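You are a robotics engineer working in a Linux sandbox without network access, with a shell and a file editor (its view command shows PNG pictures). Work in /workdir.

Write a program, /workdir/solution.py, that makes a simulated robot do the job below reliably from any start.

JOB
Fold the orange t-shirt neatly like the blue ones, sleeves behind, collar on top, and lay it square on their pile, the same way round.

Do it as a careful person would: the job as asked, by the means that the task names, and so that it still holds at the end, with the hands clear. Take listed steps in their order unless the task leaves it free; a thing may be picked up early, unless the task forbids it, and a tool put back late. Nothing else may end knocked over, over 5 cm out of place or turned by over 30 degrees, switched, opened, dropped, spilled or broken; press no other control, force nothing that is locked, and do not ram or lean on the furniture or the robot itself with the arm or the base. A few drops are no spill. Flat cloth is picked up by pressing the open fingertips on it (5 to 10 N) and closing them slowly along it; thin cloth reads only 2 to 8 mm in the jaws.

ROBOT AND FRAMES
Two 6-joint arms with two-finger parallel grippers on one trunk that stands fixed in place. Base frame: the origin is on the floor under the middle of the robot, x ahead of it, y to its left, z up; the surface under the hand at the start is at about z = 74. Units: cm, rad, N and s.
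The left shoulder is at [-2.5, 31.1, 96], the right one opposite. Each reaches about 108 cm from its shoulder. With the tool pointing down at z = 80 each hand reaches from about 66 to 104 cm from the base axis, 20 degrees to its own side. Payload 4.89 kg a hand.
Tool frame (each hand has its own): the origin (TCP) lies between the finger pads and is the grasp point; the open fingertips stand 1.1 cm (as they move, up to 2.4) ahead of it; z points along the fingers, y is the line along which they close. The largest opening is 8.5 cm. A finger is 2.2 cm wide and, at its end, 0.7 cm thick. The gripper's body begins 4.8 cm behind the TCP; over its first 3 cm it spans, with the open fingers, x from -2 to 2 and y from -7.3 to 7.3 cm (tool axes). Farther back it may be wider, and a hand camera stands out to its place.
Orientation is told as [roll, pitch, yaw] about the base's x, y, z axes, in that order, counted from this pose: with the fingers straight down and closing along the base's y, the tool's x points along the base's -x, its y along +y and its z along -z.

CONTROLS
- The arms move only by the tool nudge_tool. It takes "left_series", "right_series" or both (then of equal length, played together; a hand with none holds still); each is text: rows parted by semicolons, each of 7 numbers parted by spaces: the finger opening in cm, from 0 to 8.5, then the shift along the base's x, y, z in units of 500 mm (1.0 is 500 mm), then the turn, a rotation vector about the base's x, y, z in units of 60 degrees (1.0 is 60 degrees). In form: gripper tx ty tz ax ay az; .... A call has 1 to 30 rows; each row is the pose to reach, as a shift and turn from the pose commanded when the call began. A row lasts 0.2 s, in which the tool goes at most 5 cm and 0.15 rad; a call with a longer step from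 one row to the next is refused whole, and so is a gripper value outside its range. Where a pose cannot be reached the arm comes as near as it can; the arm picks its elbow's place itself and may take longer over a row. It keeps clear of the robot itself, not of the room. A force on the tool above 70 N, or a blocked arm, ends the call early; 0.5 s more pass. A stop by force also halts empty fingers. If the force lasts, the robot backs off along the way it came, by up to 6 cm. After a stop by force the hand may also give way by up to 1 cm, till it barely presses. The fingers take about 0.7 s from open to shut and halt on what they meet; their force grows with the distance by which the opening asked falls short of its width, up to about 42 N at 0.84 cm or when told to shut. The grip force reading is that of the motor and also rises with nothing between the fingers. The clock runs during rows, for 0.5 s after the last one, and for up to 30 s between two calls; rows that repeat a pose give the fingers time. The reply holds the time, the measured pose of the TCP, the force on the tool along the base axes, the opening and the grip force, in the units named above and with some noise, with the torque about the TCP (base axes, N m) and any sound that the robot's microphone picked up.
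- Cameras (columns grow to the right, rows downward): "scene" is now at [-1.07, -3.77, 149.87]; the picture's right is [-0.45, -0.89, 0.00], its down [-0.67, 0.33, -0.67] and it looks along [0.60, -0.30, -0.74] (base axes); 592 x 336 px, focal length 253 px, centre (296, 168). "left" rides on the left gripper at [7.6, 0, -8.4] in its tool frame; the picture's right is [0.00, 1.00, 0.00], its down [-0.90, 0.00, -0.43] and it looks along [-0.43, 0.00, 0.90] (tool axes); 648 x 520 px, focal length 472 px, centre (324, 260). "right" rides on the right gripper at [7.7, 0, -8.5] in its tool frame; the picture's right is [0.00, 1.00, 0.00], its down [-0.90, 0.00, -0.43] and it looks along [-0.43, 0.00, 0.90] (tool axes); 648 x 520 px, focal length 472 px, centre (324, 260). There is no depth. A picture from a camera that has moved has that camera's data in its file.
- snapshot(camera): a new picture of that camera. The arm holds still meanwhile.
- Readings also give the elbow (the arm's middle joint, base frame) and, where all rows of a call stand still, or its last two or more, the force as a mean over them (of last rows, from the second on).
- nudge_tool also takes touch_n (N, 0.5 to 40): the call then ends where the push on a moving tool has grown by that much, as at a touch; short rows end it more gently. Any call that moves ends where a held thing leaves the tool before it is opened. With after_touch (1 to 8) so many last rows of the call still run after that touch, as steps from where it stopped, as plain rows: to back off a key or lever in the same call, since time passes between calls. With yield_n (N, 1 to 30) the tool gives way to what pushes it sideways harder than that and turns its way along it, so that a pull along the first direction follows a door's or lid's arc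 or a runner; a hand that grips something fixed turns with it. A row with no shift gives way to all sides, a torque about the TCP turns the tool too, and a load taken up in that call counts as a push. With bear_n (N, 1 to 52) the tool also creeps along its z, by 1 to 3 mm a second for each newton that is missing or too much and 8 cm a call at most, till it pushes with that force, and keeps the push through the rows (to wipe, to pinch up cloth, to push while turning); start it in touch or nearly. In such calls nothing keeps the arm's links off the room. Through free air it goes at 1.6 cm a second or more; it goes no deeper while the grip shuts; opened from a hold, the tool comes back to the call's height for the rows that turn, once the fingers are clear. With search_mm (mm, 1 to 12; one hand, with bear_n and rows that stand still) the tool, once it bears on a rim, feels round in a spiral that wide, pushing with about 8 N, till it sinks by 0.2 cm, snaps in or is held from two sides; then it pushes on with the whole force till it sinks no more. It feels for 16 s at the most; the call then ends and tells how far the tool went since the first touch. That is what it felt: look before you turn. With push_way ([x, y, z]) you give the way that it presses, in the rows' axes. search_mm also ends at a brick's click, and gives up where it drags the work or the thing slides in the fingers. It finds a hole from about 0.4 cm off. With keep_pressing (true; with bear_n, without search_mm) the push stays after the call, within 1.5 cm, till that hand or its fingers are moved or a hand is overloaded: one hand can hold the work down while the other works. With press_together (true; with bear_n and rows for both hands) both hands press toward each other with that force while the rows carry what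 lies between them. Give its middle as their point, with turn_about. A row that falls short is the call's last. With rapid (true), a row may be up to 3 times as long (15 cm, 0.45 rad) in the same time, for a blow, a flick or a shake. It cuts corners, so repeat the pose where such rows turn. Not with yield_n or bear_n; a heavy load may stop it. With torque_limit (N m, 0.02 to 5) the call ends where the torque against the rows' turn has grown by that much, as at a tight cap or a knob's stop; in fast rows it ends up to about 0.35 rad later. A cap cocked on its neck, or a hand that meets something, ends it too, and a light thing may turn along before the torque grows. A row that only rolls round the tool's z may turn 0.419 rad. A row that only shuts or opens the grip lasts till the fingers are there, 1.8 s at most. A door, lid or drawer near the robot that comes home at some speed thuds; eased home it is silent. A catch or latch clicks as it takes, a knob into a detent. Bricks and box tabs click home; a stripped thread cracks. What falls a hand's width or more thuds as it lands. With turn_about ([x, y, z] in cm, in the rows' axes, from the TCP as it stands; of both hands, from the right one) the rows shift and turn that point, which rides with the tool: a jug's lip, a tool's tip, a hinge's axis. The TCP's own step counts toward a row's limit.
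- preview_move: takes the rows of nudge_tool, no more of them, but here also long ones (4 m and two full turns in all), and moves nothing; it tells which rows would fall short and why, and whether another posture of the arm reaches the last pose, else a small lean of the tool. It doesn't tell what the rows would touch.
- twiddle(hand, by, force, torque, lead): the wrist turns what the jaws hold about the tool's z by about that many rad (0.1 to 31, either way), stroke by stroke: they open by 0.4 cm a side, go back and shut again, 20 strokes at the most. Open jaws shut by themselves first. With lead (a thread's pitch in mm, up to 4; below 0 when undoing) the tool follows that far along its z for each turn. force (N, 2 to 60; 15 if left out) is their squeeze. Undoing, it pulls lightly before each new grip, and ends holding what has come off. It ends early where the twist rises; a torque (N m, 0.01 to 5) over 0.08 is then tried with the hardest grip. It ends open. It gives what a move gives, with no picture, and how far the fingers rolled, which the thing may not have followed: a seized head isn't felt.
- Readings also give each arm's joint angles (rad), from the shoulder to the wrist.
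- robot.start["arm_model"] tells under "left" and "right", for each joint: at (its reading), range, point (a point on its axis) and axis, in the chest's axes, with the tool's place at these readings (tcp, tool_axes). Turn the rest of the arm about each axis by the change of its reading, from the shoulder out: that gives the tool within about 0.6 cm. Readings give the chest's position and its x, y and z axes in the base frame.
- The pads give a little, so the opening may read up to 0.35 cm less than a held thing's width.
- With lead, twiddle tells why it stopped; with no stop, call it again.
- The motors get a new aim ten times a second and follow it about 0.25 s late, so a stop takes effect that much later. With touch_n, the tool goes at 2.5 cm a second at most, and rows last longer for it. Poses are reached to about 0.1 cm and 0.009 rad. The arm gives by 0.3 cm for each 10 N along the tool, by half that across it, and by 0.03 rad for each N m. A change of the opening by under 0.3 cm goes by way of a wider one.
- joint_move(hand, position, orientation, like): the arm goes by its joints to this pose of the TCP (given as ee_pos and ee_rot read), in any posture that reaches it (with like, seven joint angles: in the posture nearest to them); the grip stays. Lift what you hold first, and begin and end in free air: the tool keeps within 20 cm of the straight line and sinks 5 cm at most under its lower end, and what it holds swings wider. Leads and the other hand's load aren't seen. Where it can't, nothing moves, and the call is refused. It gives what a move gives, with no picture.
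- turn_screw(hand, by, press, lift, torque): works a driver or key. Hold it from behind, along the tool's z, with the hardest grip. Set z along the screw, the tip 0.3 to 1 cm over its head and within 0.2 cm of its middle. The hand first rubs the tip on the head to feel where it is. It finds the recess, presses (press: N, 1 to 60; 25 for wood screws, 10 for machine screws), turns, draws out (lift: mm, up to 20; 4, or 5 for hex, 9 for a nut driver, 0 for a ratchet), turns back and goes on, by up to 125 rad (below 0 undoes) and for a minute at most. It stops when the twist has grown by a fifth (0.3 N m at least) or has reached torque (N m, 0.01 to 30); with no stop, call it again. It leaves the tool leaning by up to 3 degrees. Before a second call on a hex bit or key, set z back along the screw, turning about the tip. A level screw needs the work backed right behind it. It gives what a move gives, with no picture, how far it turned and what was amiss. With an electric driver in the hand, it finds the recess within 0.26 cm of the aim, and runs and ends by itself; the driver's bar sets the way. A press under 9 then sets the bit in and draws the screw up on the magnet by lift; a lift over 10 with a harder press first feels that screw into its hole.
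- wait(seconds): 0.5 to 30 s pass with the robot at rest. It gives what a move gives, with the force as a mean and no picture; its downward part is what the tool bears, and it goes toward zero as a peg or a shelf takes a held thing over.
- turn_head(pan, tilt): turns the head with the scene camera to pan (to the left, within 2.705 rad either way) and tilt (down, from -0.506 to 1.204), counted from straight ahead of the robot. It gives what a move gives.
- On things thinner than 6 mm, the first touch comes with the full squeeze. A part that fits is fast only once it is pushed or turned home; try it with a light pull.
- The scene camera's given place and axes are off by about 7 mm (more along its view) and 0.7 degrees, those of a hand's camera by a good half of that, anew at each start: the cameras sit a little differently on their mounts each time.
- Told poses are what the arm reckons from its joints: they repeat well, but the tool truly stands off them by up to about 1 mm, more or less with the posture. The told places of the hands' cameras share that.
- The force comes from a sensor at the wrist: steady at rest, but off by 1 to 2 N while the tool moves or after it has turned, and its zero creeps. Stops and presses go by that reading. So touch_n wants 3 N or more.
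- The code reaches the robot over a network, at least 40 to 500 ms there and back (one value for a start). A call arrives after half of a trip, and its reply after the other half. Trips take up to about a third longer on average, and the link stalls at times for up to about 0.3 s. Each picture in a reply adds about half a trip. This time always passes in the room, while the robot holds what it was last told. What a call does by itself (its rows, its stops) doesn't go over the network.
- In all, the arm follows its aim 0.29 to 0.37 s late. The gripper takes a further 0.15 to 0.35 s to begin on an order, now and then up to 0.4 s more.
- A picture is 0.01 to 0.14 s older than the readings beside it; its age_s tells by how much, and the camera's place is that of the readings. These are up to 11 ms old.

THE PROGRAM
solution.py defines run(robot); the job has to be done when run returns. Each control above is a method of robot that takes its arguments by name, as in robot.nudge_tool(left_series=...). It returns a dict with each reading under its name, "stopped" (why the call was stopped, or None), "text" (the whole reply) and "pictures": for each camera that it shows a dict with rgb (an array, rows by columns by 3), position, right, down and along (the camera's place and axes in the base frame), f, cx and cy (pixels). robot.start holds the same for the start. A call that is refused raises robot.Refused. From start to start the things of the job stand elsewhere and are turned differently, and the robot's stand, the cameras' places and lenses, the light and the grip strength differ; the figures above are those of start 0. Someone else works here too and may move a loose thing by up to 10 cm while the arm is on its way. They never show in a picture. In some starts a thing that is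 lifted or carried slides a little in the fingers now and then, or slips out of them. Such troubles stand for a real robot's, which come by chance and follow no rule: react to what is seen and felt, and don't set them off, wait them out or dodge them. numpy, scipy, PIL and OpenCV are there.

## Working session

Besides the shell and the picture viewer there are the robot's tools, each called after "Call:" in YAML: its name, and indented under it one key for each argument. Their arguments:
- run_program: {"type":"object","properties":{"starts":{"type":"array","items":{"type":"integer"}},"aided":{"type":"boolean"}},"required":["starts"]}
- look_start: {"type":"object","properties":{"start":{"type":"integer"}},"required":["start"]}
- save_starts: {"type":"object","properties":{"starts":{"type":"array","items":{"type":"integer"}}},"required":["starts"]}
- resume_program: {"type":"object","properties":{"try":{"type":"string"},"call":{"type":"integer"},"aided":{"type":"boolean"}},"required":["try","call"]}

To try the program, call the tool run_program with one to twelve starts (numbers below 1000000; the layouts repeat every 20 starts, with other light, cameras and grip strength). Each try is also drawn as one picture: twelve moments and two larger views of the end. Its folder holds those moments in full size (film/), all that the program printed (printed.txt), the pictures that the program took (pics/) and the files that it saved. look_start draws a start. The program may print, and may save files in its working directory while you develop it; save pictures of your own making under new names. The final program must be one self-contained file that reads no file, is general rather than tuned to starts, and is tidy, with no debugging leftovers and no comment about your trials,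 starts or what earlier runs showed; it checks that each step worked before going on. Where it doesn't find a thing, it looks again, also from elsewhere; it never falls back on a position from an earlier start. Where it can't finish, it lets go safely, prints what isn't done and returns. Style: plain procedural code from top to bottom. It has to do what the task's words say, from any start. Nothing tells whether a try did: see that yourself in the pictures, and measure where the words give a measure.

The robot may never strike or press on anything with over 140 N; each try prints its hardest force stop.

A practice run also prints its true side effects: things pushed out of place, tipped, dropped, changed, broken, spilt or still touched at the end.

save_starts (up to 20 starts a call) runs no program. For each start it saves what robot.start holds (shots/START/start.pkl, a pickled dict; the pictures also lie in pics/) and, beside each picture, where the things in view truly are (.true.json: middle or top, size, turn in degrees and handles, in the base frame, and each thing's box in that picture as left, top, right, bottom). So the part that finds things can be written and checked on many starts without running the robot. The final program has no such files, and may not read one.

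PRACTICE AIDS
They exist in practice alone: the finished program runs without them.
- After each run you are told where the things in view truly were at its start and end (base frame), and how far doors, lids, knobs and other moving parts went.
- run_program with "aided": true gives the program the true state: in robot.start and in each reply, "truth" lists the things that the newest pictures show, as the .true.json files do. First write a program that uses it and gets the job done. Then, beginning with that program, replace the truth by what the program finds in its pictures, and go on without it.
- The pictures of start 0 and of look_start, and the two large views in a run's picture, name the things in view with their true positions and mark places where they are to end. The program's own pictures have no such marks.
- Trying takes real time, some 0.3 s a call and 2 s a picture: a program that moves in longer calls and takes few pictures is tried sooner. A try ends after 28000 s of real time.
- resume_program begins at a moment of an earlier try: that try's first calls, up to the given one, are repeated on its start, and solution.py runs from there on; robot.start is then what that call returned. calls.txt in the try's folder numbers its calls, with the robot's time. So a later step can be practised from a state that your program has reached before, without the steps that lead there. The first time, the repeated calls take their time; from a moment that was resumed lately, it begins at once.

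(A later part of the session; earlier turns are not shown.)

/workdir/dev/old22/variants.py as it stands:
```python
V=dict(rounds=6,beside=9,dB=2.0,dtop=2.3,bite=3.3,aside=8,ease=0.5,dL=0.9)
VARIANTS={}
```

View /tmp/b.png

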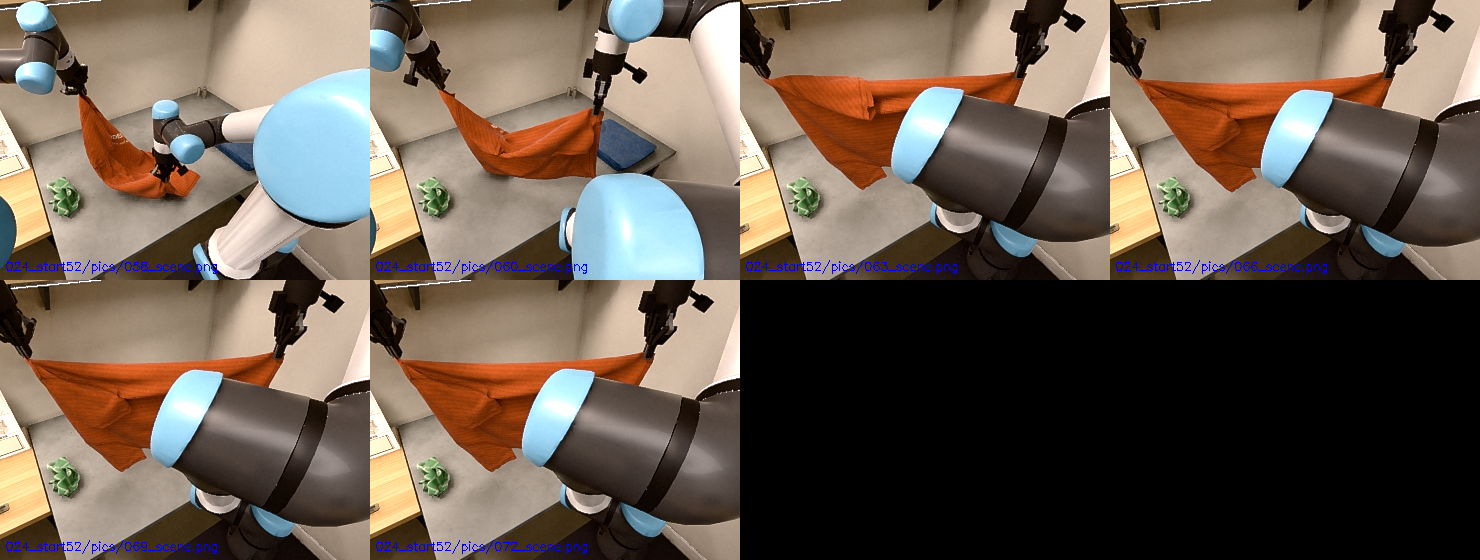

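```bash
cd /workdir/dev; ls; wc -l p0_head.py p1_motion.py p2_vision.py p3_steps.py p4_pile.py; cat p0_head.py; cat p1_motion.py
```

```text
build.py
c1.py
c2.py
c3.py
c4.py
c5.py
c6.py
c7.py
c8.py
c9.py
dbg.py
e1.py
e2.py
e3.py
e4.py
e5.py
ev.py
ev2.py
final.pkl
final.py
final_022.py
fit1.py
fit2.py
fit3.py
fit4.py
fit5.py
g3.py
geo.py
geo2.py
h1.py
k1.py
layouts.py
lib0.py
lib1.py
m1.py
m2.py
mock.py
old
old19
old20
old21
old22
old_p3_015.py
old_p4_015.py
ov.py
p0_head.py
p1_motion.py
p2_vision.py
p3_steps.py
p4_pile.py
res.py
rooms.pkl
s1.py
s2.py
s3.py
s4.py
sc.py
sh.py
sheet.py
show.py
sub.py
sum.sh
t1.py
t2.py
t3.py
tops.py
v1.py
variants.py
vis.py
x_full.py
x_push.py
x_run.py
x_sl.py
   81 p0_head.py
  179 p1_motion.py
  175 p2_vision.py
  329 p3_steps.py
  260 p4_pile.py
 1024 total
"""Open a crumpled orange t-shirt, fold it like the blue ones and put it on their pile.

Lengths are in cm and angles in degrees, in the robot's base frame.
"""
import cv2
import numpy as np
from scipy.optimize import least_squares
from scipy.spatial import cKDTree
from scipy.spatial.transform import Rotation

TABLE, SHELF = 74.0, 134.0
PILE_TOP = 3.9
HANDS = ("left", "right")
SIDE = {"left": 1, "right": -1}

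# Arms: wrist centre to TCP, wrist link, sideways offset, and the usable length of the two long links.
TOOL, WRIST, OFFSET, REACH = 24.2, 10.0, 13.4, 80.0
TIP = 2.4

# Half of the flat shirt's outline as (up from the hem, out from the middle), from the neck to the hem.
HALF_SHIRT = np.array([(62.8, 0), (63.3, 4.5), (65, 7.9), (63.4, 9.5), (57.5, 21), (52.5, 29.5), (46.5, 37),
                       (36.8, 28.3), (40, 23.5), (0, 23.5), (0, 0)])
PRINT_WIDTH = 18.0

# How far a neat fold may be off the pile's size and edges, and how far anything may stick out of it.
NEAT, STICKING_OUT = 2.5, 1.5

# The long strip is made narrower by this much a side at the hem, which then stays hidden under the top half.
TAPER = 1.2

# Plan views cover this part of the base frame, with so many pixels to the cm.
PLAN_FROM, PLAN_TO, PLAN_SCALE = np.array([10.0, -135.0]), np.array([125.0, 35.0]), 5

# The robot, its newest reading, and the finger openings last asked for.
now = {}

# What has been seen of the table and of the other things on it.
room = {}


# ---------------------------------------------------------------- geometry

def unit(v):
    return np.asarray(v, float) / np.linalg.norm(v)


def way(angle):
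    return np.array([np.cos(np.radians(angle)), np.sin(np.radians(angle))])


def heading(v):
    return np.degrees(np.arctan2(v[1], v[0]))


def wrap(angle, period=360):
    return (angle + period / 2) % period - period / 2


def axes(angle):
    """Rows: the direction at this angle and the one to its left."""
    return np.array([way(angle), way(angle + 90)])


def above(xy, height):
    return np.array([xy[0], xy[1], TABLE + height])


def on(box, along, across):
    """A point in a box's own axes. A box is a middle, the heading of its length, a length and a width."""
    return box[0] + np.array([along, across]) @ axes(box[1])


def within(box, points):
    """Points told along and across a box."""
    return (points - box[0]) @ axes(box[1]).T


def carried(points, box, moved):
    """Where points go that ride with a box."""
    return within(box, points) @ axes(moved[1]) + moved[0]

# ---------------------------------------------------------------- moving

class Trouble(Exception):
    """A step did not work."""


def ask(control, **arguments):
    now["reading"] = getattr(now["robot"], control)(**arguments)
    return now["reading"]


def leaning(angle, toward):
    """The turn that makes downward fingers point by this angle toward a heading."""
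    return Rotation.from_rotvec(np.radians(angle) * np.r_[way(toward - 90), 0])


def yawed(angle):
    return Rotation.from_euler("z", angle, degrees=True)


def pointing(turn):
    return turn.apply([0, 0, -1])


def pose_of(hand):
    """A pose is the place of the closed fingertips, the hand's turn from fingers down, and its opening."""
    turn = Rotation.from_euler("xyz", now["reading"][hand + "_ee_rot"])
    return np.array(now["reading"][hand + "_ee_pos"]) + TIP * pointing(turn), turn, now["opening"][hand]


def tip_of(hand):
    return pose_of(hand)[0]


def arm_heading(hand, point):
    out = point[:2] - now["base"][hand][:2]
    return heading(out) + SIDE[hand] * np.degrees(np.arcsin(OFFSET / max(np.linalg.norm(out), OFFSET)))


def extension(hand, tip, along):
    """How far the two long links must span to put the fingertips there, pointing along this way."""
    wrist = tip - (TOOL + TIP) * along
    normal = np.r_[way(arm_heading(hand, wrist) + 90), 0]
    span = wrist - WRIST * unit(np.cross(along, normal)) - now["base"][hand]
    return np.linalg.norm(span - normal * (span @ normal))


def from_left_arm(xy):
    return np.linalg.norm(xy - now["base"]["left"][:2])


def within_reach(hand, tip, turn, toward=None):
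    """The turn, leaned outward by as much as the arm needs to put the fingertips there and to miss the shelf."""
    toward = arm_heading(hand, tip) if toward is None else toward
    tried = []
    for lean in range(0, int(min(52 + 2 * (tip[2] - TABLE), 90)), 2):
        leaned = leaning(lean, toward) * turn
        wrist = tip - (TOOL + TIP) * pointing(leaned)
        at_shelf = max(0, min(wrist[0] + 13 - room["shelf"], wrist[2] + 13 - SHELF))
        tried.append((extension(hand, tip, pointing(leaned)) + 100 * at_shelf, lean, leaned))
        if tried[-1][0] < REACH:
            break
    return min(tried)[2]


def pose(hand, xy, height, yaw, opening=None, least=0, toward=None):
    """The pose with the fingertips at a place over the table, leaning outward by at least so much."""
    tip = above(xy, height)
    toward = arm_heading(hand, tip) if toward is None else toward
    return tip, within_reach(hand, tip, leaning(least, toward) * yawed(yaw), toward), opening


def shifted(hand, by, opening=None):
    tip, turn, _ = pose_of(hand)
    return tip + by, within_reach(hand, tip + by, turn), opening


def series(first, poses):
    rows = []
    for tip, turn, opening in poses:
        shift = tip - TIP * pointing(turn) - first[0] + TIP * pointing(first[1])
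        row = [opening, *(shift / 50), *((turn * first[1].inv()).as_rotvec() / np.radians(60))]
        rows.append(" ".join(f"{value:.5f}" for value in row))
    return "; ".join(rows)


def play(rows, **options):
    """Send each hand through its poses, one to a row."""
    rows = {hand: [pose_of(hand)] + poses for hand, poses in rows.items()}
    for i in range(0, max(map(len, rows.values())) - 1, 30):
        texts = {hand + "_series": series(poses[i], poses[i + 1:i + 31]) for hand, poses in rows.items()}
        stopped = ask("nudge_tool", **texts, **options)["stopped"]
        if stopped and "touch_n" in options:
            return
        if stopped:
            raise Trouble(stopped)


def travel(ways, step=4.6, rest=0, **options):
    """Move the hands in step through their lists of poses, in straight lines."""
    rows = {hand: [pose_of(hand)] for hand in ways}
    for i in range(max(map(len, ways.values()))):
        legs = {}
        for hand, poses in ways.items():
            (tip, turn, opening), goal = rows[hand][-1], poses[min(i, len(poses) - 1)]
            legs[hand] = (tip, turn, goal[0] - tip, (goal[1] * turn.inv()).as_rotvec(),
                          opening if goal[2] is None else goal[2])
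        count = max(1 + int(max(np.linalg.norm(leg[2]) / step, np.linalg.norm(leg[3]) / 0.14)) for leg in legs.values())
        for hand, (tip, turn, shift, twist, opening) in legs.items():
            rows[hand] += [(tip + part * shift, Rotation.from_rotvec(part * twist) * turn, opening)
                           for part in np.arange(1, count + 1) / count]
    for hand in ways:
        now["opening"][hand] = rows[hand][-1][2]
    play({hand: poses[1:] + poses[-1:] * rest for hand, poses in rows.items()}, **options)
    for hand in ways:
        if not options and np.linalg.norm(tip_of(hand) - rows[hand][-1][0]) > 4:
            note(now["reading"]["text"][:300].replace('\n', ' '), rows[hand][-1][0])
            raise Trouble(f"the {hand} hand fell short")


def force_zero(*hands):
    """The highest push along the fingers that these hands read while they touch nothing."""
    return max(-pointing(pose_of(hand)[1]) @ now["reading"][hand + "_contact_force"] for hand in hands)


def pinch(spots, opening, surface=0.0, tilt=0, even=False):
    """Press on the cloth and gather it at a spot: from both sides if even, else one finger sweeps in from the edge.

    For each hand: the spot, the heading along which the fingers close on it, and roughly the yaw wanted.
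    """
    ways, rows = {}, {}
    sweep = 0 if even else opening / 2
    for hand, (spot, inward, near) in spots.items():
        yaw = near + wrap(inward + 90 - near, 180)
        outward = arm_heading(hand, spot)
        tip = above(spot - sweep * way(inward), surface + 0.6)
        turn = within_reach(hand, above(spot, -1), leaning(tilt, inward) * yawed(yaw), outward + wrap(yaw - outward, 180))
        tip[2] += 1.1 * abs(turn.apply([1, 0, 0])[2])
        ways[hand] = [(tip + [0, 0, 10], within_reach(hand, tip + [0, 0, 10], turn), opening)]
        ways[hand] += [(tip + [0, 0, up], turn, None) for up in (3, 1, 0)]
    travel({hand: poses[:2] for hand, poses in ways.items()}, rest=2)
    zero = force_zero(*spots)
    travel({hand: poses[2:] for hand, poses in ways.items()})
    for hand, (_, inward, _) in spots.items():
        tip, turn, _ = pose_of(hand)
        creep, along = turn.apply([0.2, 0, 0]), np.r_[sweep * way(inward), 0]
        parts = np.r_[np.zeros(4), np.linspace(0, 1, 10), 1, 1]
        rows[hand] = [(tip + part * along + (1 - k % 2) * creep, turn, opening * (1 - part))
                      for k, part in enumerate(parts)]
        now["opening"][hand] = 0.0
    play(rows, bear_n=float(np.clip(7 + zero, 1, 40)))
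    log('pinch', zero)


def holds(hand, least=0.08):
    return now["opening"][hand] == 0 and least < now["reading"][hand + "_width"] < 3


def check_hold(*hands):
    for hand in hands:
        if not holds(hand):
            raise Trouble(f"the {hand} hand holds no cloth")


def stretch(most=8.0, force=4):
    """Draw the hands apart till the cloth is taut; gives the distance between them."""
    apart = unit(tip_of("left") - tip_of("right"))
    travel({hand: [shifted(hand, SIDE[hand] * most * apart)] for hand in HANDS}, step=0.5, touch_n=force)
    check_hold(*HANDS)
    return np.linalg.norm(tip_of("left") - tip_of("right"))


def let_go(outward, opening=4.0):
    """Open each hand toward the cloth's edge, given as a heading, and lift it off."""
    steps = [(0.25, 0), (1.0, 0), (1.8, 0), (2.1, 0.2), (2.3, 1.5), (2.3, 10)]
    travel({hand: [shifted(hand, np.r_[out * way(angle), up], opening) for out, up in steps]
            for hand, angle in outward.items()})
```

```bash
cd /workdir/dev; cat p3_steps.py
```

```text
# ---------------------------------------------------------------- looking

def picture_from(camera):
    return now["robot"].snapshot(camera=camera)["pictures"][camera]


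def parked():
    return pose("left", (40, 24), 32, -30, 8.5)


def overview(colour, height=0.5):
    """Look at the table from high up, if need be from several places: the plan view and the colour's outline."""
    for xy in ((38, -36), (38, -56), (32, -16)):
        travel({"left": [parked()], "right": [pose("right", xy, 70.6, 0, 8.5)]})
        view = plan_view(picture_from("right"), height)
        border = outline(view, colour)
        if border is not None:
            return view, border
    raise Trouble(f"no {colour} shirt is in sight")


def look_down_at(xy, angle=0):
    """A picture from straight above a place, or from as near to that as the right arm gets, facing this way."""
    tip, turn = above(xy - 3 * way(angle), 44), yawed(angle) * leaning(-20, 0)
    while extension("right", tip, pointing(turn)) > REACH or tip[0] > room["shelf"] - 14:
        tip[:2] += unit(now["base"]["right"][:2] - tip[:2])
    travel({"left": [parked()], "right": [(tip, turn, 8.5)]})
    return picture_from("right")


def seen(border, name):
    if border is None:
        raise Trouble(f"{name} is not in sight")
    return border


def pile_box():
    return fit_box(room["pile"], 15)


def folded_size():
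    return np.array(pile_box()[2:]) + [1, 0.4]


def survey():
    """Find the table's edges, the shelf over it, the pile, and the rag that bounds the free space on the left."""
    view, pile = overview("blue", 1.5)
    rag = outline(view, "green")
    if rag is None:
        rag = pile + [0, np.ptp(pile[:, 1]) + 65]
    picture = look_down_at(np.array([middle(pile)[0], pile[:, 1].max() - 14]))
    pile = seen(outline(plan_view(picture, 3), "blue"), "the pile")
    table = plan_view(picture, 0)
    front = table_edge(table, pile, 0, 0.6, 6, 0)
    room.update(front=front, shelf=front + 57, wall=table_edge(table, pile, 1, 3.5, 13, 0.4),
                left=rag[:, 1].min(), rag=rag, pile=pile)
    log('survey', room['front'], room['wall'], room['left'], *fit_box(pile))


def look_at_pile():
    """Note where the pile is now; gives the picture."""
    picture = look_down_at(on(pile_box(), 2, 0), pile_box()[1])
    room["pile"] = follow_pile(plan_view(picture, 3), room["pile"])
    log('pile', *pile_box())
    return picture


def shirt_in(view, angle):
    """The folded shirt's box, lying roughly at this heading, and its outline."""
    border = seen(outline(view, "orange"), "the shirt")
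    return fit_box(border, angle), border


def faults_of(view, box, border, length, width, leeway):
    """What is not neat, by more than the leeway, about the folded shirt, which is to have this length and width."""
    pale = find_print(view, border)
    if pale is None:
        return ["the shirt's front is not on top"]
    across, local = within(box, pale)[:, 1], within(box, border)
    upper = local[local[:, 0] > box[2] / 2 - pile_box()[2]]
    log('measures', box[2] - length, box[3] - width, abs(upper[:, 1]).max() - box[3] / 2, (across.max() + across.min()) / 2, np.ptp(across))
    excess = {"the folded length is off": abs(box[2] - length) - NEAT,
              "the folded width is off": abs(box[3] - width) - NEAT,
              "something sticks out": abs(upper[:, 1]).max() - box[3] / 2 - STICKING_OUT,
              "the collar is off the middle": abs(across.max() + across.min()) / 2 - NEAT,
              "the shirt's front is not smooth": 0.9 * PRINT_WIDTH - np.ptp(across)}
    return [fault for fault, amount in excess.items() if amount > leeway]


def insist(faults):
    """Give this attempt up over any fault, unless it is the last one."""
    note('faults', faults)
    if faults and not now["last attempt"]:
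        raise Trouble(", ".join(faults))


# ---------------------------------------------------------------- opening the shirt out

def pair(centre, angle, span, height, yaws):
    """Poses of both hands, the left one toward this angle from the centre."""
    return {hand: pose(hand, centre + SIDE[hand] * span / 2 * way(angle), height, yaw) for hand, yaw in zip(HANDS, yaws)}


def together(*stations, **options):
    travel({hand: [station[hand] for station in stations] for hand in HANDS}, **options)


def take_tip(border, toward, beside):
    """Pinch the shirt with the right hand, so far beside the tip that sticks out most, or most toward a heading."""
    centre = middle(border)
    distance = np.linalg.norm(border - centre, axis=1)
    spots = border + 3.5 * (centre - border) / distance[:, None]
    on_pile = depth_in(room["pile"], spots)
    awkward = (spots[:, 0] < max(room["front"] + 3, 28)) | (abs(on_pile) < 4) | (depth_in(room["rag"], spots) > -6)
    score = (distance if toward is None else border @ way(toward)) - 100 * awkward
    best = max((score.argmax() + np.array([1, -1]) * beside * PLAN_SCALE) % len(border), key=score.item)
    pinch({"right": (spots[best], heading(centre - spots[best]) + 90, 20)}, opening=7,
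          surface=0.2 + PILE_TOP * (on_pile[best] > 0), even=True)
    check_hold("right")


def lay_out_diagonally():
    """Trail the held shirt over the table, take its far end in the left hand, and lay it down stretched."""
    front, left = room["front"], room["left"]
    x = front + 22
    travel({"right": [pose("right", (50, -30), 40, 30, least=30), pose("right", (x, left - 4), 80.5, 30, least=55),
                      pose("right", (x, left - 29.5), 65.3, 15, least=45), pose("right", (x, left - 55), 48, 0, least=30)],
            "left": [parked()] * 3 + [pose("left", (x - 5, left - 1), 30, -60)]})
    check_hold("right")
    tail = seen(outline(plan_view(picture_from("left")), "orange", least=20), "the shirt's end")
    tip = farthest(tail, (0, 1))
    log('trail', tip - [x, left])
    if tip[1] < left - 36:
        raise Trouble("the shirt hangs doubled up")
    inward = heading(tail[abs(np.linalg.norm(tail - tip, axis=1) - 5) < 0.5].mean(0) - tip)
    pinch({"left": (tip + 4 * way(inward), inward + 90, -80)}, opening=6, surface=0.2, even=True)
    check_hold(*HANDS)
    x = front + np.clip(108 - from_left_arm((front + 25, left - 42)), 0, 5)
    travel({"left": [pose("left", (x + 12, left - 6), 34, -80), pose("left", (x, left + 4), 48, -70)],
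            "right": [pose("right", (x + 12, left - 58), 48, 20), pose("right", (x, left - 62), 48, 45)]})
    log('lifted')
    y = left + 8.5 - stretch(8, 3)
    log('diagonal', left + 8.5 - y)
    travel({"left": [pose("left", (x + 4, left + 7), 39, -70), pose("left", (x + 47, left + 6), 15, -70),
                     pose("left", (x + 45, left - 14), 7, -70)],
            "right": [pose("right", (x + 4, y), 39, 45), pose("right", (x + 47, y), 4, 45)]})
    let_go({"left": 90, "right": -90})


def raise_hands():
    """Lift the hands clear, only one of them still holding cloth; gives that hand, if any."""
    holding = "right" if holds("right") else "left" if holds("left") else None
    travel({hand: [shifted(hand, [0, 0, 0.5], None if hand == holding else 6.0)] for hand in HANDS}, rest=4)
    travel({hand: [shifted(hand, [0, 0, max(0, TABLE + 20 - tip_of(hand)[2])])] for hand in HANDS})
    return holding


def put_down():
    """Lay whatever is held in the free middle of the table and raise the hands; gives the way to its free end."""
    hand = raise_hands()
    if hand is None:
        return None
    front, left = room["front"], room["left"]
    first, last = np.array([min(front + 43, 70), left - 14]), np.array([max(front + 16, 42), left - 36])
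    yaw = -15 - 45 * SIDE[hand]
    travel({"left": [parked()]} if hand == "right" else {"right": [pose("right", (38, left - 78), 50, 0)]})
    travel({hand: [pose(hand, last + [3, 0], 50, yaw, least=30), pose(hand, first, 70, yaw, least=45),
                   pose(hand, last, 36, yaw), pose(hand, last, 7, yaw)]})
    let_go({hand: 90 * SIDE[hand]}, 6)
    log('put down')
    return heading(first - last)


def open_out(toward):
    """Lay the shirt face down with its neck and shoulders flat; gives the collar's place and the way it faces.

    Laid out diagonally, it has a free sleeve nearest to the robot. Taking it by that shoulder turns it over.
    """
    beside = 0
    for rounds_left in range(V['rounds'], -1, -1):
        if not holds("right"):
            view, border = overview("orange")
            *collar, misfit = find_collar(border)
            log('collar', *collar, misfit * 10, area(border), misfit < 0.5 and faces_up(view, border, collar))
            if misfit < 0.5 and abs(wrap(collar[1] + 145)) < 25 and not faces_up(view, border, collar):
                return collar
        if not rounds_left:
            raise Trouble("the shirt does not open out")
        try:
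            if not holds("right"):
                take_tip(border, toward, beside)
            lay_out_diagonally()
            toward, beside = 180, V['beside']
        except Trouble as trouble:
            print("Opening the shirt again:", trouble)
            log('trouble', trouble); peek()
            toward, beside = put_down(), 0


# ---------------------------------------------------------------- folding

def shoulder_edge(across):
    return np.interp(abs(across), HALF_SHIRT[:7, 1], HALF_SHIRT[:7, 0])


def strip_place():
    """Where the long strip is to lie, as far out and aslant as the left arm allows: its collar and the way that faces."""
    for angle, out in [(52, out) for out in range(5, 0, -1)] + [(angle, 0) for angle in range(52, 91)]:
        u, v = axes(angle)
        x = max(room["front"] + 2, 33) + 65 * u[0] - 14 * v[0] + out
        edge = polyline(np.array([(-40, 14), (-3, 14), (0, 8), (0, -8)])) @ axes(angle) + [x, 0]
        y = max(y for y in np.arange(-40, -3, 0.5) + room["left"] if cKDTree(room["rag"]).query(edge + [0, y])[0].min() > 2.5)
        if from_left_arm(np.array([x, y]) - 6 * u - 14 * v) < 106.5 and not (out and x > room["shelf"] + 3):
            break
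    return np.array([x, y]), angle


def take_shoulders(collar, line):
    """Pinch the shoulders, the left hand this far from the middle; again, deeper, where a hold is thin or slips."""
    empty = {"left": -line, "right": 20}
    for bite, aside, least in ((V['bite'], 0, 0.18), (4, -0.6, 0.16), (4.5, 0.4, 0.08)):
        if empty:
            pinch({hand: (on(collar, shoulder_edge(across) - 65 - bite, across + aside), collar[1] + 180, -60)
                   for hand, across in empty.items()}, opening=2 * bite - 2)
            travel({hand: [shifted(hand, [0.7, 0.7, 3.5], None if holds(hand, least) else 4.0)] for hand in empty},
                   touch_n=25)
            log('tried')
            empty = {hand: across for hand, across in empty.items() if not holds(hand)}
    check_hold(*HANDS)


def hem_from(camera):
    hem = find_hem(seen(outline(plan_view(picture_from(camera)), "orange"), "the hem"))
    log('hem', camera, *hem)
    return hem


def hang_by_fold_line(collar, line):
    """End with the left hand at the shoulder and the right hand at the hem, this far from the shirt's middle."""
    take_shoulders(collar, line)
    x, y = max(room["front"] + 3, 37), room["left"] - 15

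    def held_at(ahead, height, least=0):
        return {"left": pose("left", (x + ahead, y), height, -150, least=least),
                "right": pose("right", (x + ahead, y - 19.7 - line), height - 2, -90, least=least)}

    lifted = {"left": pose("left", tip_of("left")[:2] + 2.3, 15, -110), "right": shifted("right", [2.3, 2.3, 11.5])}
    for way_up in ([lifted, held_at(8, 55)], [held_at(25, 48, 20), held_at(8, 62)]):
        together(*way_up, held_at(0, V['hang']), rest=4)
        check_hold(*HANDS)
        log('hung'); peek()
        together(held_at(10, 57, 10), held_at(28, 42, 25), held_at(48, 24, 30), step=3.5)
        hem = hem_from("scene")
        if not V['relay']:
            break
    travel({"right": [shifted("right", by, 8.5) for by in ([1, 0, 0.5], [2, 0, 1], [2.5, 0, 2], [0, 0, 5])]
            + [pose("right", (x + 5, y - 15), 42, 0)]})
    hem = hem_from("right")
    insist(["the hem does not lie open"] * bool(hem[2] < 30))
    pinch({"right": (on(hem, 3.2, line + V['hs']), hem[1] + 85, 0)}, opening=5, even=True)
    check_hold(*HANDS)
    return [{"left": pose("left", (x + 40, y), 38, -150, least=30), "right": pose("right", (x + 6, y - 14), 14, 10)},
            pair(np.array([x + 18, y - 13]), 40, 52, 42, (-50, 40))]


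def fold_sides(collar):
    """Lower the shirt, hung from one fold line, in a zigzag that puts both sides under; gives its box and outline."""
    width = pile_box()[3]
    line, top, roll = width / 2 - V['dB'], width - V['dtop'], 40
    lift = hang_by_fold_line(collar, line)
    length = shoulder_edge(line) - 3
    place, angle = strip_place()
    end = on((place, angle), (length + 2.8) / 2 - 65, line + 1)

    def held_at(across, height, span, roll=0):
        poses = pair(on((end, angle), -V['shear'] * roll / 40, across), angle, span, height, (angle - 90, angle))
        taper = -TAPER * min(across, 0) / top * np.r_[way(angle + 90), -1]
        return {"left": (poses["left"][0], leaning(roll, angle - 90) * poses["left"][1], None),
                "right": (poses["right"][0] + taper, *poses["right"][1:])}

    together(*lift, held_at(3.5, 52, length - 2))
    span = stretch(4.5, 3.5)
    log('span', span - length)
    span = np.clip(span - V['ease'], length + 4.3, length + 5.7)
    together(held_at(2.3 - top, top + 4.2, span), held_at(-1.2 - top, top, span), step=2.5)
    together(held_at(-10.5, 15, span - 1, roll / 2), held_at(0, 2.5, span - 2.5, roll), step=2.5)
    check_hold(*HANDS)
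    steps = {"left": [(0.1, 0), (0.3, 0), (1.0, -0.6 * V['sweep']), (2, -V['sweep']), (3.5, -V['sweep']), (V['far'], -V['sweep'] + 1), (V['far'], 10)],
             "right": [(0.1, 0), (0.2, 0), (0.3, 0), (0.4, 0), (1.0, 0.5), (2, 2), (2, 10)]}
    travel({hand: [shifted(hand, np.r_[SIDE[hand] * out * way(angle), up], 4) for out, up in steps[hand]] for hand in HANDS})
    view = overview("orange", 1.0)[0]
    box, border = shirt_in(view, angle)
    log('strip', *box)
    insist(faults_of(view, box, border, 67.5, width - 1.6, leeway=2.5))
    return box, border


def fold_in_half(box, border):
    """Lift the strip at its middle and tuck the hem's half under; gives the folded shirt's box and outline."""
    angle, length = box[1] + V['skew'], pile_box()[2] + V['dL']
    box = (box[0], angle, *box[2:])
    local, line = within(box, border), box[2] / 2 - length
    edges = local[abs(local[:, 0] - line) < 1.5, 1]
    spots = {"left": on(box, line, edges.max() - 2.3), "right": on(box, line, edges.min() + 2.3)}
    centre, span = (spots["left"] + spots["right"]) / 2, np.ptp(edges) - 4.1

    def held_at(along, height, across=0):
        return pair(on((centre, angle), along, across), angle + 90, span, height, (angle - 90,) * 2)

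    together({"left": pose("left", spots["left"] + [6, 22], 18, angle - 90), "right": held_at(0, 18)["right"]})
    pinch({hand: (spots[hand], angle, angle - 90) for hand in HANDS}, opening=6, surface=0.4, even=True)
    check_hold(*HANDS)
    for end in range(-2, 5):
        x, y = spots["left"] + end * way(angle)
        if x > 39 + 0.3 * max(0, -50 - y) and from_left_arm((x, y)) < 107:
            break
    together(held_at(15, 21, -V['d']), held_at(end + 41.5, 23, -V['d']), held_at(end + 13, 18), held_at(end + 4.5, 10),
             held_at(end, 2.5), step=3)
    check_hold(*HANDS)
    steps = [(0.2, 0, 0), (0.5, 0, 0), (1, 0, 0), (1.5, 0.2, 0), (1.5, 2, 0), (1.5, 4, 0), (0, 4, 7)]
    travel({hand: [shifted(hand, np.r_[-out * way(angle), up] - back * pointing(pose_of(hand)[1]), 4.5)
                   for out, back, up in steps] for hand in HANDS})
    view = plan_view(look_down_at(centre + (end + length / 2 - 2) * way(angle), angle - 10), 1.8)
    box, border = shirt_in(view, angle)
    log('package', *box)
    insist(faults_of(view, box, border, *folded_size(), leeway=0.8))
    return box, border
```

```bash
cd /workdir/dev; cat p4_pile.py; cat final.py; cat build.py; cat variants.py
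```

```text
# ---------------------------------------------------------------- onto the pile

def corner_of(border, angle, span):
    """The outline's far left corner, seen along this heading, from its edges within this span of it."""
    local = border @ axes(angle).T
    return local[abs(local - local[local.sum(1).argmax()]).max(1) < span].max(0) @ axes(angle)


def towing_spot(box, border, inside):
    """A point this far inside the folded shirt's near right corner."""
    return corner_of(border, box[1] + 180, 6) + inside * way(box[1] + 40)


def towing_path(hitch, box, goal):
    """The way of the hitch that tows the shirt to a goal box, its headings on the way, and the last steering angle.

    The shirt follows its corner like a trailer whose axle lies a little beyond its middle. While its rear climbs
    the pile, it trails to one side.
    """
    diagonal = heading(within(box, hitch))
    axle = 1.3 * np.linalg.norm(hitch - box[0])

    def curve(first, last, length):
        steering = np.linspace(first, last, 24)
        turns = np.degrees(np.sin(np.radians(steering)) * length / 24 / axle)
        angles = box[1] + np.cumsum(turns)
        aside = np.interp(np.linspace(length, 0, 24), [18, 24], [V['aside'], 0])
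        return hitch + np.cumsum(way(angles - turns / 2 + diagonal - aside + steering).T, 0) * length / 24, angles

    def misfit(guess):
        path, angles = curve(*guess)
        centre = carried(box[0], (hitch, box[1]), (path[-1], angles[-1]))
        return np.r_[centre - goal[0], 0.3 * (angles[-1] - goal[1]), 0.008 * guess[:2]]

    best = least_squares(misfit, [-10, -10, 1 + np.linalg.norm(goal[0] - box[0])], bounds=([-40, -40, 0], [40, 40, 200])).x
    return *curve(*best), best[1]


def swung(box, spot, turn):
    """Where the pile goes when a finger that presses on this spot turns it."""
    pivot = box[0] - 270 * (spot - box[0]) / np.sum((spot - box[0]) ** 2)
    return (carried(box[0], (pivot, 0), (pivot, turn)), box[1] + turn, *box[2:])


def swing_plan(box, border):
    """The spot on the pile and the least turn that allow a gentle tow and leave room round the shirt."""
    pile, plans = pile_box(), []
    for across in (0, 5, 10):
        spot = on(pile, pile[2] / 2 - 4 - across / 8, across)
        for turn in range(0, 56, 2):
            goal = swung(pile, spot, turn)
            gaps = (abs(within(goal, np.r_[border, [towing_spot(box, border, -2)]])) - np.array(goal[2:]) / 2).max(1)
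            if turn and (gaps.min() < 1.5 or gaps[-1] < 3.5):
                break
            excess = max(0, -5 - towing_path(towing_spot(box, border, 3.1), box, goal)[2])
            plans.append((excess + 1.5 * across - 0.01 * turn, tuple(spot), turn))
            if not excess:
                break
    _, spot, turn = min(plans)
    note('swing', _, within(pile, np.array(spot)), turn)
    return np.array(spot), turn


def turn_pile_toward(box, border):
    """Press on the pile near its collar and draw that end toward the folded shirt."""
    look_at_pile()
    pile = pile_box()
    room.setdefault("home", pile)
    spot, turn = swing_plan(box, border)
    if turn < 4:
        return
    travel({"right": [pose("right", spot, height, 0, 0.0) for height in (14, PILE_TOP + 1)]}, rest=2)
    zero = force_zero("right")
    travel({"right": [pose("right", spot, PILE_TOP - 0.2, 0)]})
    spots = [carried(spot, pile, swung(pile, spot, part)) for part in np.arange(-6, turn + 6, 2).clip(0, turn + 1)]
    play({"right": [pose("right", point, PILE_TOP - 0.2, 0, 0.0) for point in spots]}, bear_n=float(np.clip(9 + zero, 1, 40)))
    log('swung', zero)
    travel({"right": [shifted("right", [0, 0, 10])]})
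    room["pile"] = carried(room["pile"], pile, swung(pile, spot, turn))
    log('expected', *pile_box())
    look_at_pile()


def towed_heading(hitch, angle, tail):
    """Look down at the towed shirt's trailing corner, which lay at tail from the hitch, and tell its heading by that."""
    expected = on((hitch, angle), *tail)
    tip, turn = above(expected + [1, 4], 36), leaning(38, -100) * yawed(80)
    tip[0] = min(tip[0], 78)
    while extension("left", tip, pointing(turn)) > REACH:
        tip[1] += 1
    travel({"left": [(tip, turn, 8.5)]})
    picture = picture_from("left")
    border = outline(plan_view(picture, 2), "orange")
    found = angle
    for _ in range(0 if border is None else 3):
        found = angle + wrap(heading(corner_of(border, found, 18) - hitch) - heading(tail) - angle)
    log('watch', hitch, angle, found - angle, tail, np.linalg.norm(corner_of(border, found, 18) - hitch) - np.linalg.norm(tail))
    return found if abs(found - angle) < 12 else angle


def tow(box, border, lift):
    """Take the folded shirt by its near right corner and draw it, that corner raised, on to the pile."""
    for inside in (4.9, 6.2):
        if not holds("right"):
            spot, hitch = towing_spot(box, border, inside), towing_spot(box, border, inside - 1.8)
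            surface = 0.4 + PILE_TOP * (depth_in(room["pile"], [spot])[0] > 0)
            pinch({"right": (spot, box[1] + 35, -10)}, opening=inside + 1.1, surface=surface, tilt=12)
    check_hold("right")
    tail = within((hitch, box[1]), corner_of(border, box[1], 18))
    poses = [shifted("right", [0, 0, 4])]
    for stop in (32, 20, 10, 0):
        path, angles, _ = towing_path(hitch, box, pile_box())
        path[:, 1] = np.maximum(path[:, 1], room["wall"] + 7)
        to_go = np.linalg.norm(path - path[-1], axis=1)
        if stop and to_go[0] < stop + 4:
            continue
        heights = np.interp(to_go, [0, 1.5, 4.5, 16, 30, 48, 62], [PILE_TOP + 1.5, PILE_TOP + 4, lift, lift, 10.5, 10.5, 5])
        leg = np.flatnonzero(to_go >= stop)[::-max(1, int(50 / (1 + to_go[0])))][::-1]
        travel({"right": poses + [pose("right", path[i], heights[i], angles[i] - 55) for i in leg]})
        check_hold("right")
        if stop:
            angle = towed_heading(path[leg[-1]], angles[leg[-1]], tail)
            box, hitch, poses = (carried(box[0], (hitch, box[1]), (path[leg[-1]], angle)), angle), path[leg[-1]], []
    let_go({"right": angles[-1] - 145}, 5)


def push_pile_home():
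    """Push the pile low on its near or left side, along the line that takes it back to where it stood."""
    pile, home = pile_box(), room["home"]
    shift, turn = home[0] - pile[0], home[1] - pile[1]
    slant = wrap(heading(shift) - pile[1] - turn / 2 + 45) - 45
    side, depth, half = (0, pile[2] / 2, pile[3] / 2) if slant > -45 else (-90, pile[3] / 2, pile[2] / 2)
    slant = np.radians(np.clip(slant - side, -35, 35))
    aside = -(170 * np.radians(turn) / np.linalg.norm(shift) + depth * np.sin(slant)) / np.cos(slant)
    aside = np.clip(aside, 5 - half, half - 5)

    def station(part, gap, height):
        toward = pile[1] + side + part * turn
        spot = on((pile[0] + part * shift, toward), -depth - gap, aside)
        return pose("right", spot, height, toward + 90 if side else toward, 0.0, 28 if side else 0, toward)

    travel({"right": [station(0, 5, 12), station(0, 5, 2), station(0, 4, 0.5)]})
    travel({"right": [station(part, 1.2, 0.5) for part in (0, 0.3, 0.65, 1)]}, step=1.2)
    log('pushed', side, np.degrees(slant), aside)
    travel({"right": [station(1, 3, 0.5), station(1, 6, 12)]})
    room["pile"] = carried(room["pile"], pile, home)


def pile_is_home():
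    if "home" not in room:
        return True
    home, pile = room["home"], pile_box()
    return np.linalg.norm(home[0] - pile[0]) < 3 and abs(home[1] - pile[1]) < 10


def restore_pile():
    for _ in range(3):
        if not pile_is_home():
            try:
                push_pile_home()
            except Trouble as trouble:
                print("Pushing the pile back:", trouble)
                travel({"right": [shifted("right", [0, 0, 12])]})
            look_at_pile()


def look_at_result():
    """The shirt's box and outline on the pile, and what is amiss with it."""
    view = plan_view(look_at_pile(), PILE_TOP + 1.5)
    pile, size = pile_box(), folded_size()
    box, border = shirt_in(view, pile[1])
    faults, local = faults_of(view, box, border, *size, leeway=0.5), within(pile, border)
    overhang = np.r_[local.max(0) - size / 2, -local.min(0) - size / 2]
    log('end', within(pile, box[0]), box[1] - pile[1], box[2], box[3], overhang)
    if abs(overhang).max() > NEAT + 0.5 or abs(box[1] - pile[1]) > 7:
        faults.append("the shirt is not square on the pile")
    return box, border, faults


def lay_on_pile(box, border):
    """Tow the folded shirt on to the pile, again if it falls short; gives what is amiss in the end."""
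    turn_pile_toward(box, border)
    for lift in (12, 15, 17):
        try:
            tow(box, border, lift)
        except Trouble as trouble:
            print("Towing the shirt:", trouble)
            log('trouble', trouble)
            let_go({"right": pile_box()[1] - 145}, 6)
            box, border = shirt_in(plan_view(look_down_at(tip_of("right")[:2] + 18 * way(75), 30), 3), box[1] - 15)
            insist(["the folded shirt has come apart"] * bool(area(border) < 0.75 * folded_size().prod()))
            continue
        box, border, _ = look_at_result()
        if within(pile_box(), box[0]) @ way(38) < 1.8:
            break
    restore_pile()
    return look_at_result()[2]


# ---------------------------------------------------------------- the job

def start_over():
    """Make ready to open the shirt out anew, dropping it loosely if it is folded; gives the way to its free end."""
    if holds("right") and pile_is_home():
        raise_hands()
        travel({"left": [parked()]})
        return None
    toward = put_down()
    if toward is None:
        view, border = overview("orange", 1.5)
        if find_print(view, border) is not None or not pile_is_home():
            spots = (border[::10] + middle(border)) / 2
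            on_pile = depth_in(room["pile"], spots)
            best = (np.minimum(depth_in(border, spots), 6) + np.minimum(abs(on_pile), 5)
                    + np.minimum(spots[:, 0] - room["front"], 12)).argmax()
            pinch({"right": (spots[best], 90, 0)}, opening=7, surface=1 + PILE_TOP * (on_pile[best] > 0), even=True)
            toward = put_down()
    restore_pile()
    return toward


def attempt():
    """Go through the whole job once; gives what is amiss in the end."""
    toward = None
    if "pile" in room:
        toward = start_over()
    else:
        survey()
    collar = open_out(toward)
    box, border = fold_sides(collar)
    box, border = fold_in_half(box, border)
    return lay_on_pile(box, border)


def run(robot):
    start = robot.start
    now.update(robot=robot, reading=start, opening={hand: 8.5 for hand in HANDS},
               base={hand: np.add(start["chest position"], start["arm_model"][hand]["point"][0]) for hand in HANDS})
    room.clear()
    room["shelf"] = np.inf
    note(choose_variant())
    for attempts_left in range(3, -1, -1):
        now["last attempt"] = not attempts_left or now["reading"]["clock"] > 600
        try:
            faults = attempt()
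        except (Trouble, robot.Refused) as trouble:
            faults = [f"the shirt is not folded on the pile ({trouble})"]
            log('trouble', trouble); peek()
        if not faults:
            print("The shirt lies folded on the pile.")
            return
        if now["last attempt"]:
            break
        print("Starting over:", ", ".join(faults))
    for tidy_up in (put_down, restore_pile, raise_hands):
        try:
            tidy_up()
        except (Trouble, robot.Refused) as trouble:
            print("Could not tidy up:", trouble)
    print("Not done:", ", ".join(faults))
import re,sys
exec(open('variants.py').read())
t=''.join(open(f).read().strip('\n')+'\n\n\n' for f in ('p0_head.py','p1_motion.py','p2_vision.py','p3_steps.py','p4_pile.py')).rstrip()+'\n'
t=''.join(l for l in t.splitlines(True) if not re.match(r'\s*(log|note|peek)\(',l))
t=re.sub(r"V\['(\w+)'\]",lambda m:repr(V[m[1]]),t)
compile(t,'s','exec'); open('../solution.py','w').write(t); print(len(t.splitlines()),'lines; longest',max(map(len,t.splitlines())))
import pickle,sys
exec(open('variants.py').read())
L={}
for n in VARIANTS:
    s=pickle.load(open('../shots/%d/start.pkl'%n,'rb')); L[n]=[round(float(x),2) for x in list(s['right_ee_pos'])+list(s['left_ee_pos'])]
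t=''.join(open(f).read() for f in ('p0_head.py','p1_motion.py','p2_vision.py','dbg.py'))+'LAYOUTS = %r\nV = %r\nVARIANTS = %r\n'%(L,V,VARIANTS)+''.join(open(f).read() for f in ['p3_steps.py','p4_pile.py']+sys.argv[1:])
open('../solution.py','w').write(t); compile(t,'s','exec'); print(sorted(VARIANTS))
V=dict(rounds=6,beside=9,dB=2.0,dtop=2.3,bite=3.3,aside=8,ease=0.5,dL=0.9,relay=1,again=1)
VARIANTS={40: {'skew': 3.5, 'd': 2.6, 'hs': -0.4, 'shear': 1.5, 'sweep': 1.7, 'far': 5.5, 'hang': 73}, 42: {'skew': 0, 'd': 2.6, 'hs': 1.1, 'shear': 0, 'sweep': 1.7, 'far': 5.5, 'hang': 73}, 45: {'skew': 3.5, 'd': 1.3, 'hs': 1.1, 'shear': 1.5, 'sweep': 1, 'far': 4.5, 'hang': 73}, 48: {'skew': 0, 'd': 2.6, 'hs': -0.4, 'shear': 1.5, 'sweep': 1.7, 'far': 5.5, 'hang': 68}, 52: {'skew': 0, 'd': 1.3, 'hs': 1.1, 'shear': 0, 'sweep': 1.7, 'far': 5.5, 'hang': 73}, 53: {'skew': 0, 'd': 1.3, 'hs': -0.4, 'shear': 1.5, 'sweep': 1, 'far': 4.5, 'hang': 73}, 54: {'skew': 3.5, 'd': 1.3, 'hs': -0.4, 'shear': 0, 'sweep': 1.7, 'far': 5.5, 'hang': 68}, 55: {'skew': 3.5, 'd': 2.6, 'hs': -0.4, 'shear': 0, 'sweep': 1, 'far': 4.5, 'hang': 73}, 56: {'skew': 3.5, 'd': 2.6, 'hs': 1.1, 'shear': 0, 'sweep': 1, 'far': 4.5, 'hang': 68}, 57: {'skew': 0, 'd': 2.6, 'hs': 1.1, 'shear': 1.5, 'sweep': 1, 'far': 4.5, 'hang': 68}, 58: {'skew': 3.5, 'd': 1.3, 'hs': 1.1, 'shear': 1.5, 'sweep': 1.7, 'far': 5.5, 'hang': 68}, 59: {'skew': 0, 'd': 1.3, 'hs': -0.4, 'shear': 0, 'sweep': 1, 'far': 4.5, 'hang': 68}}
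```

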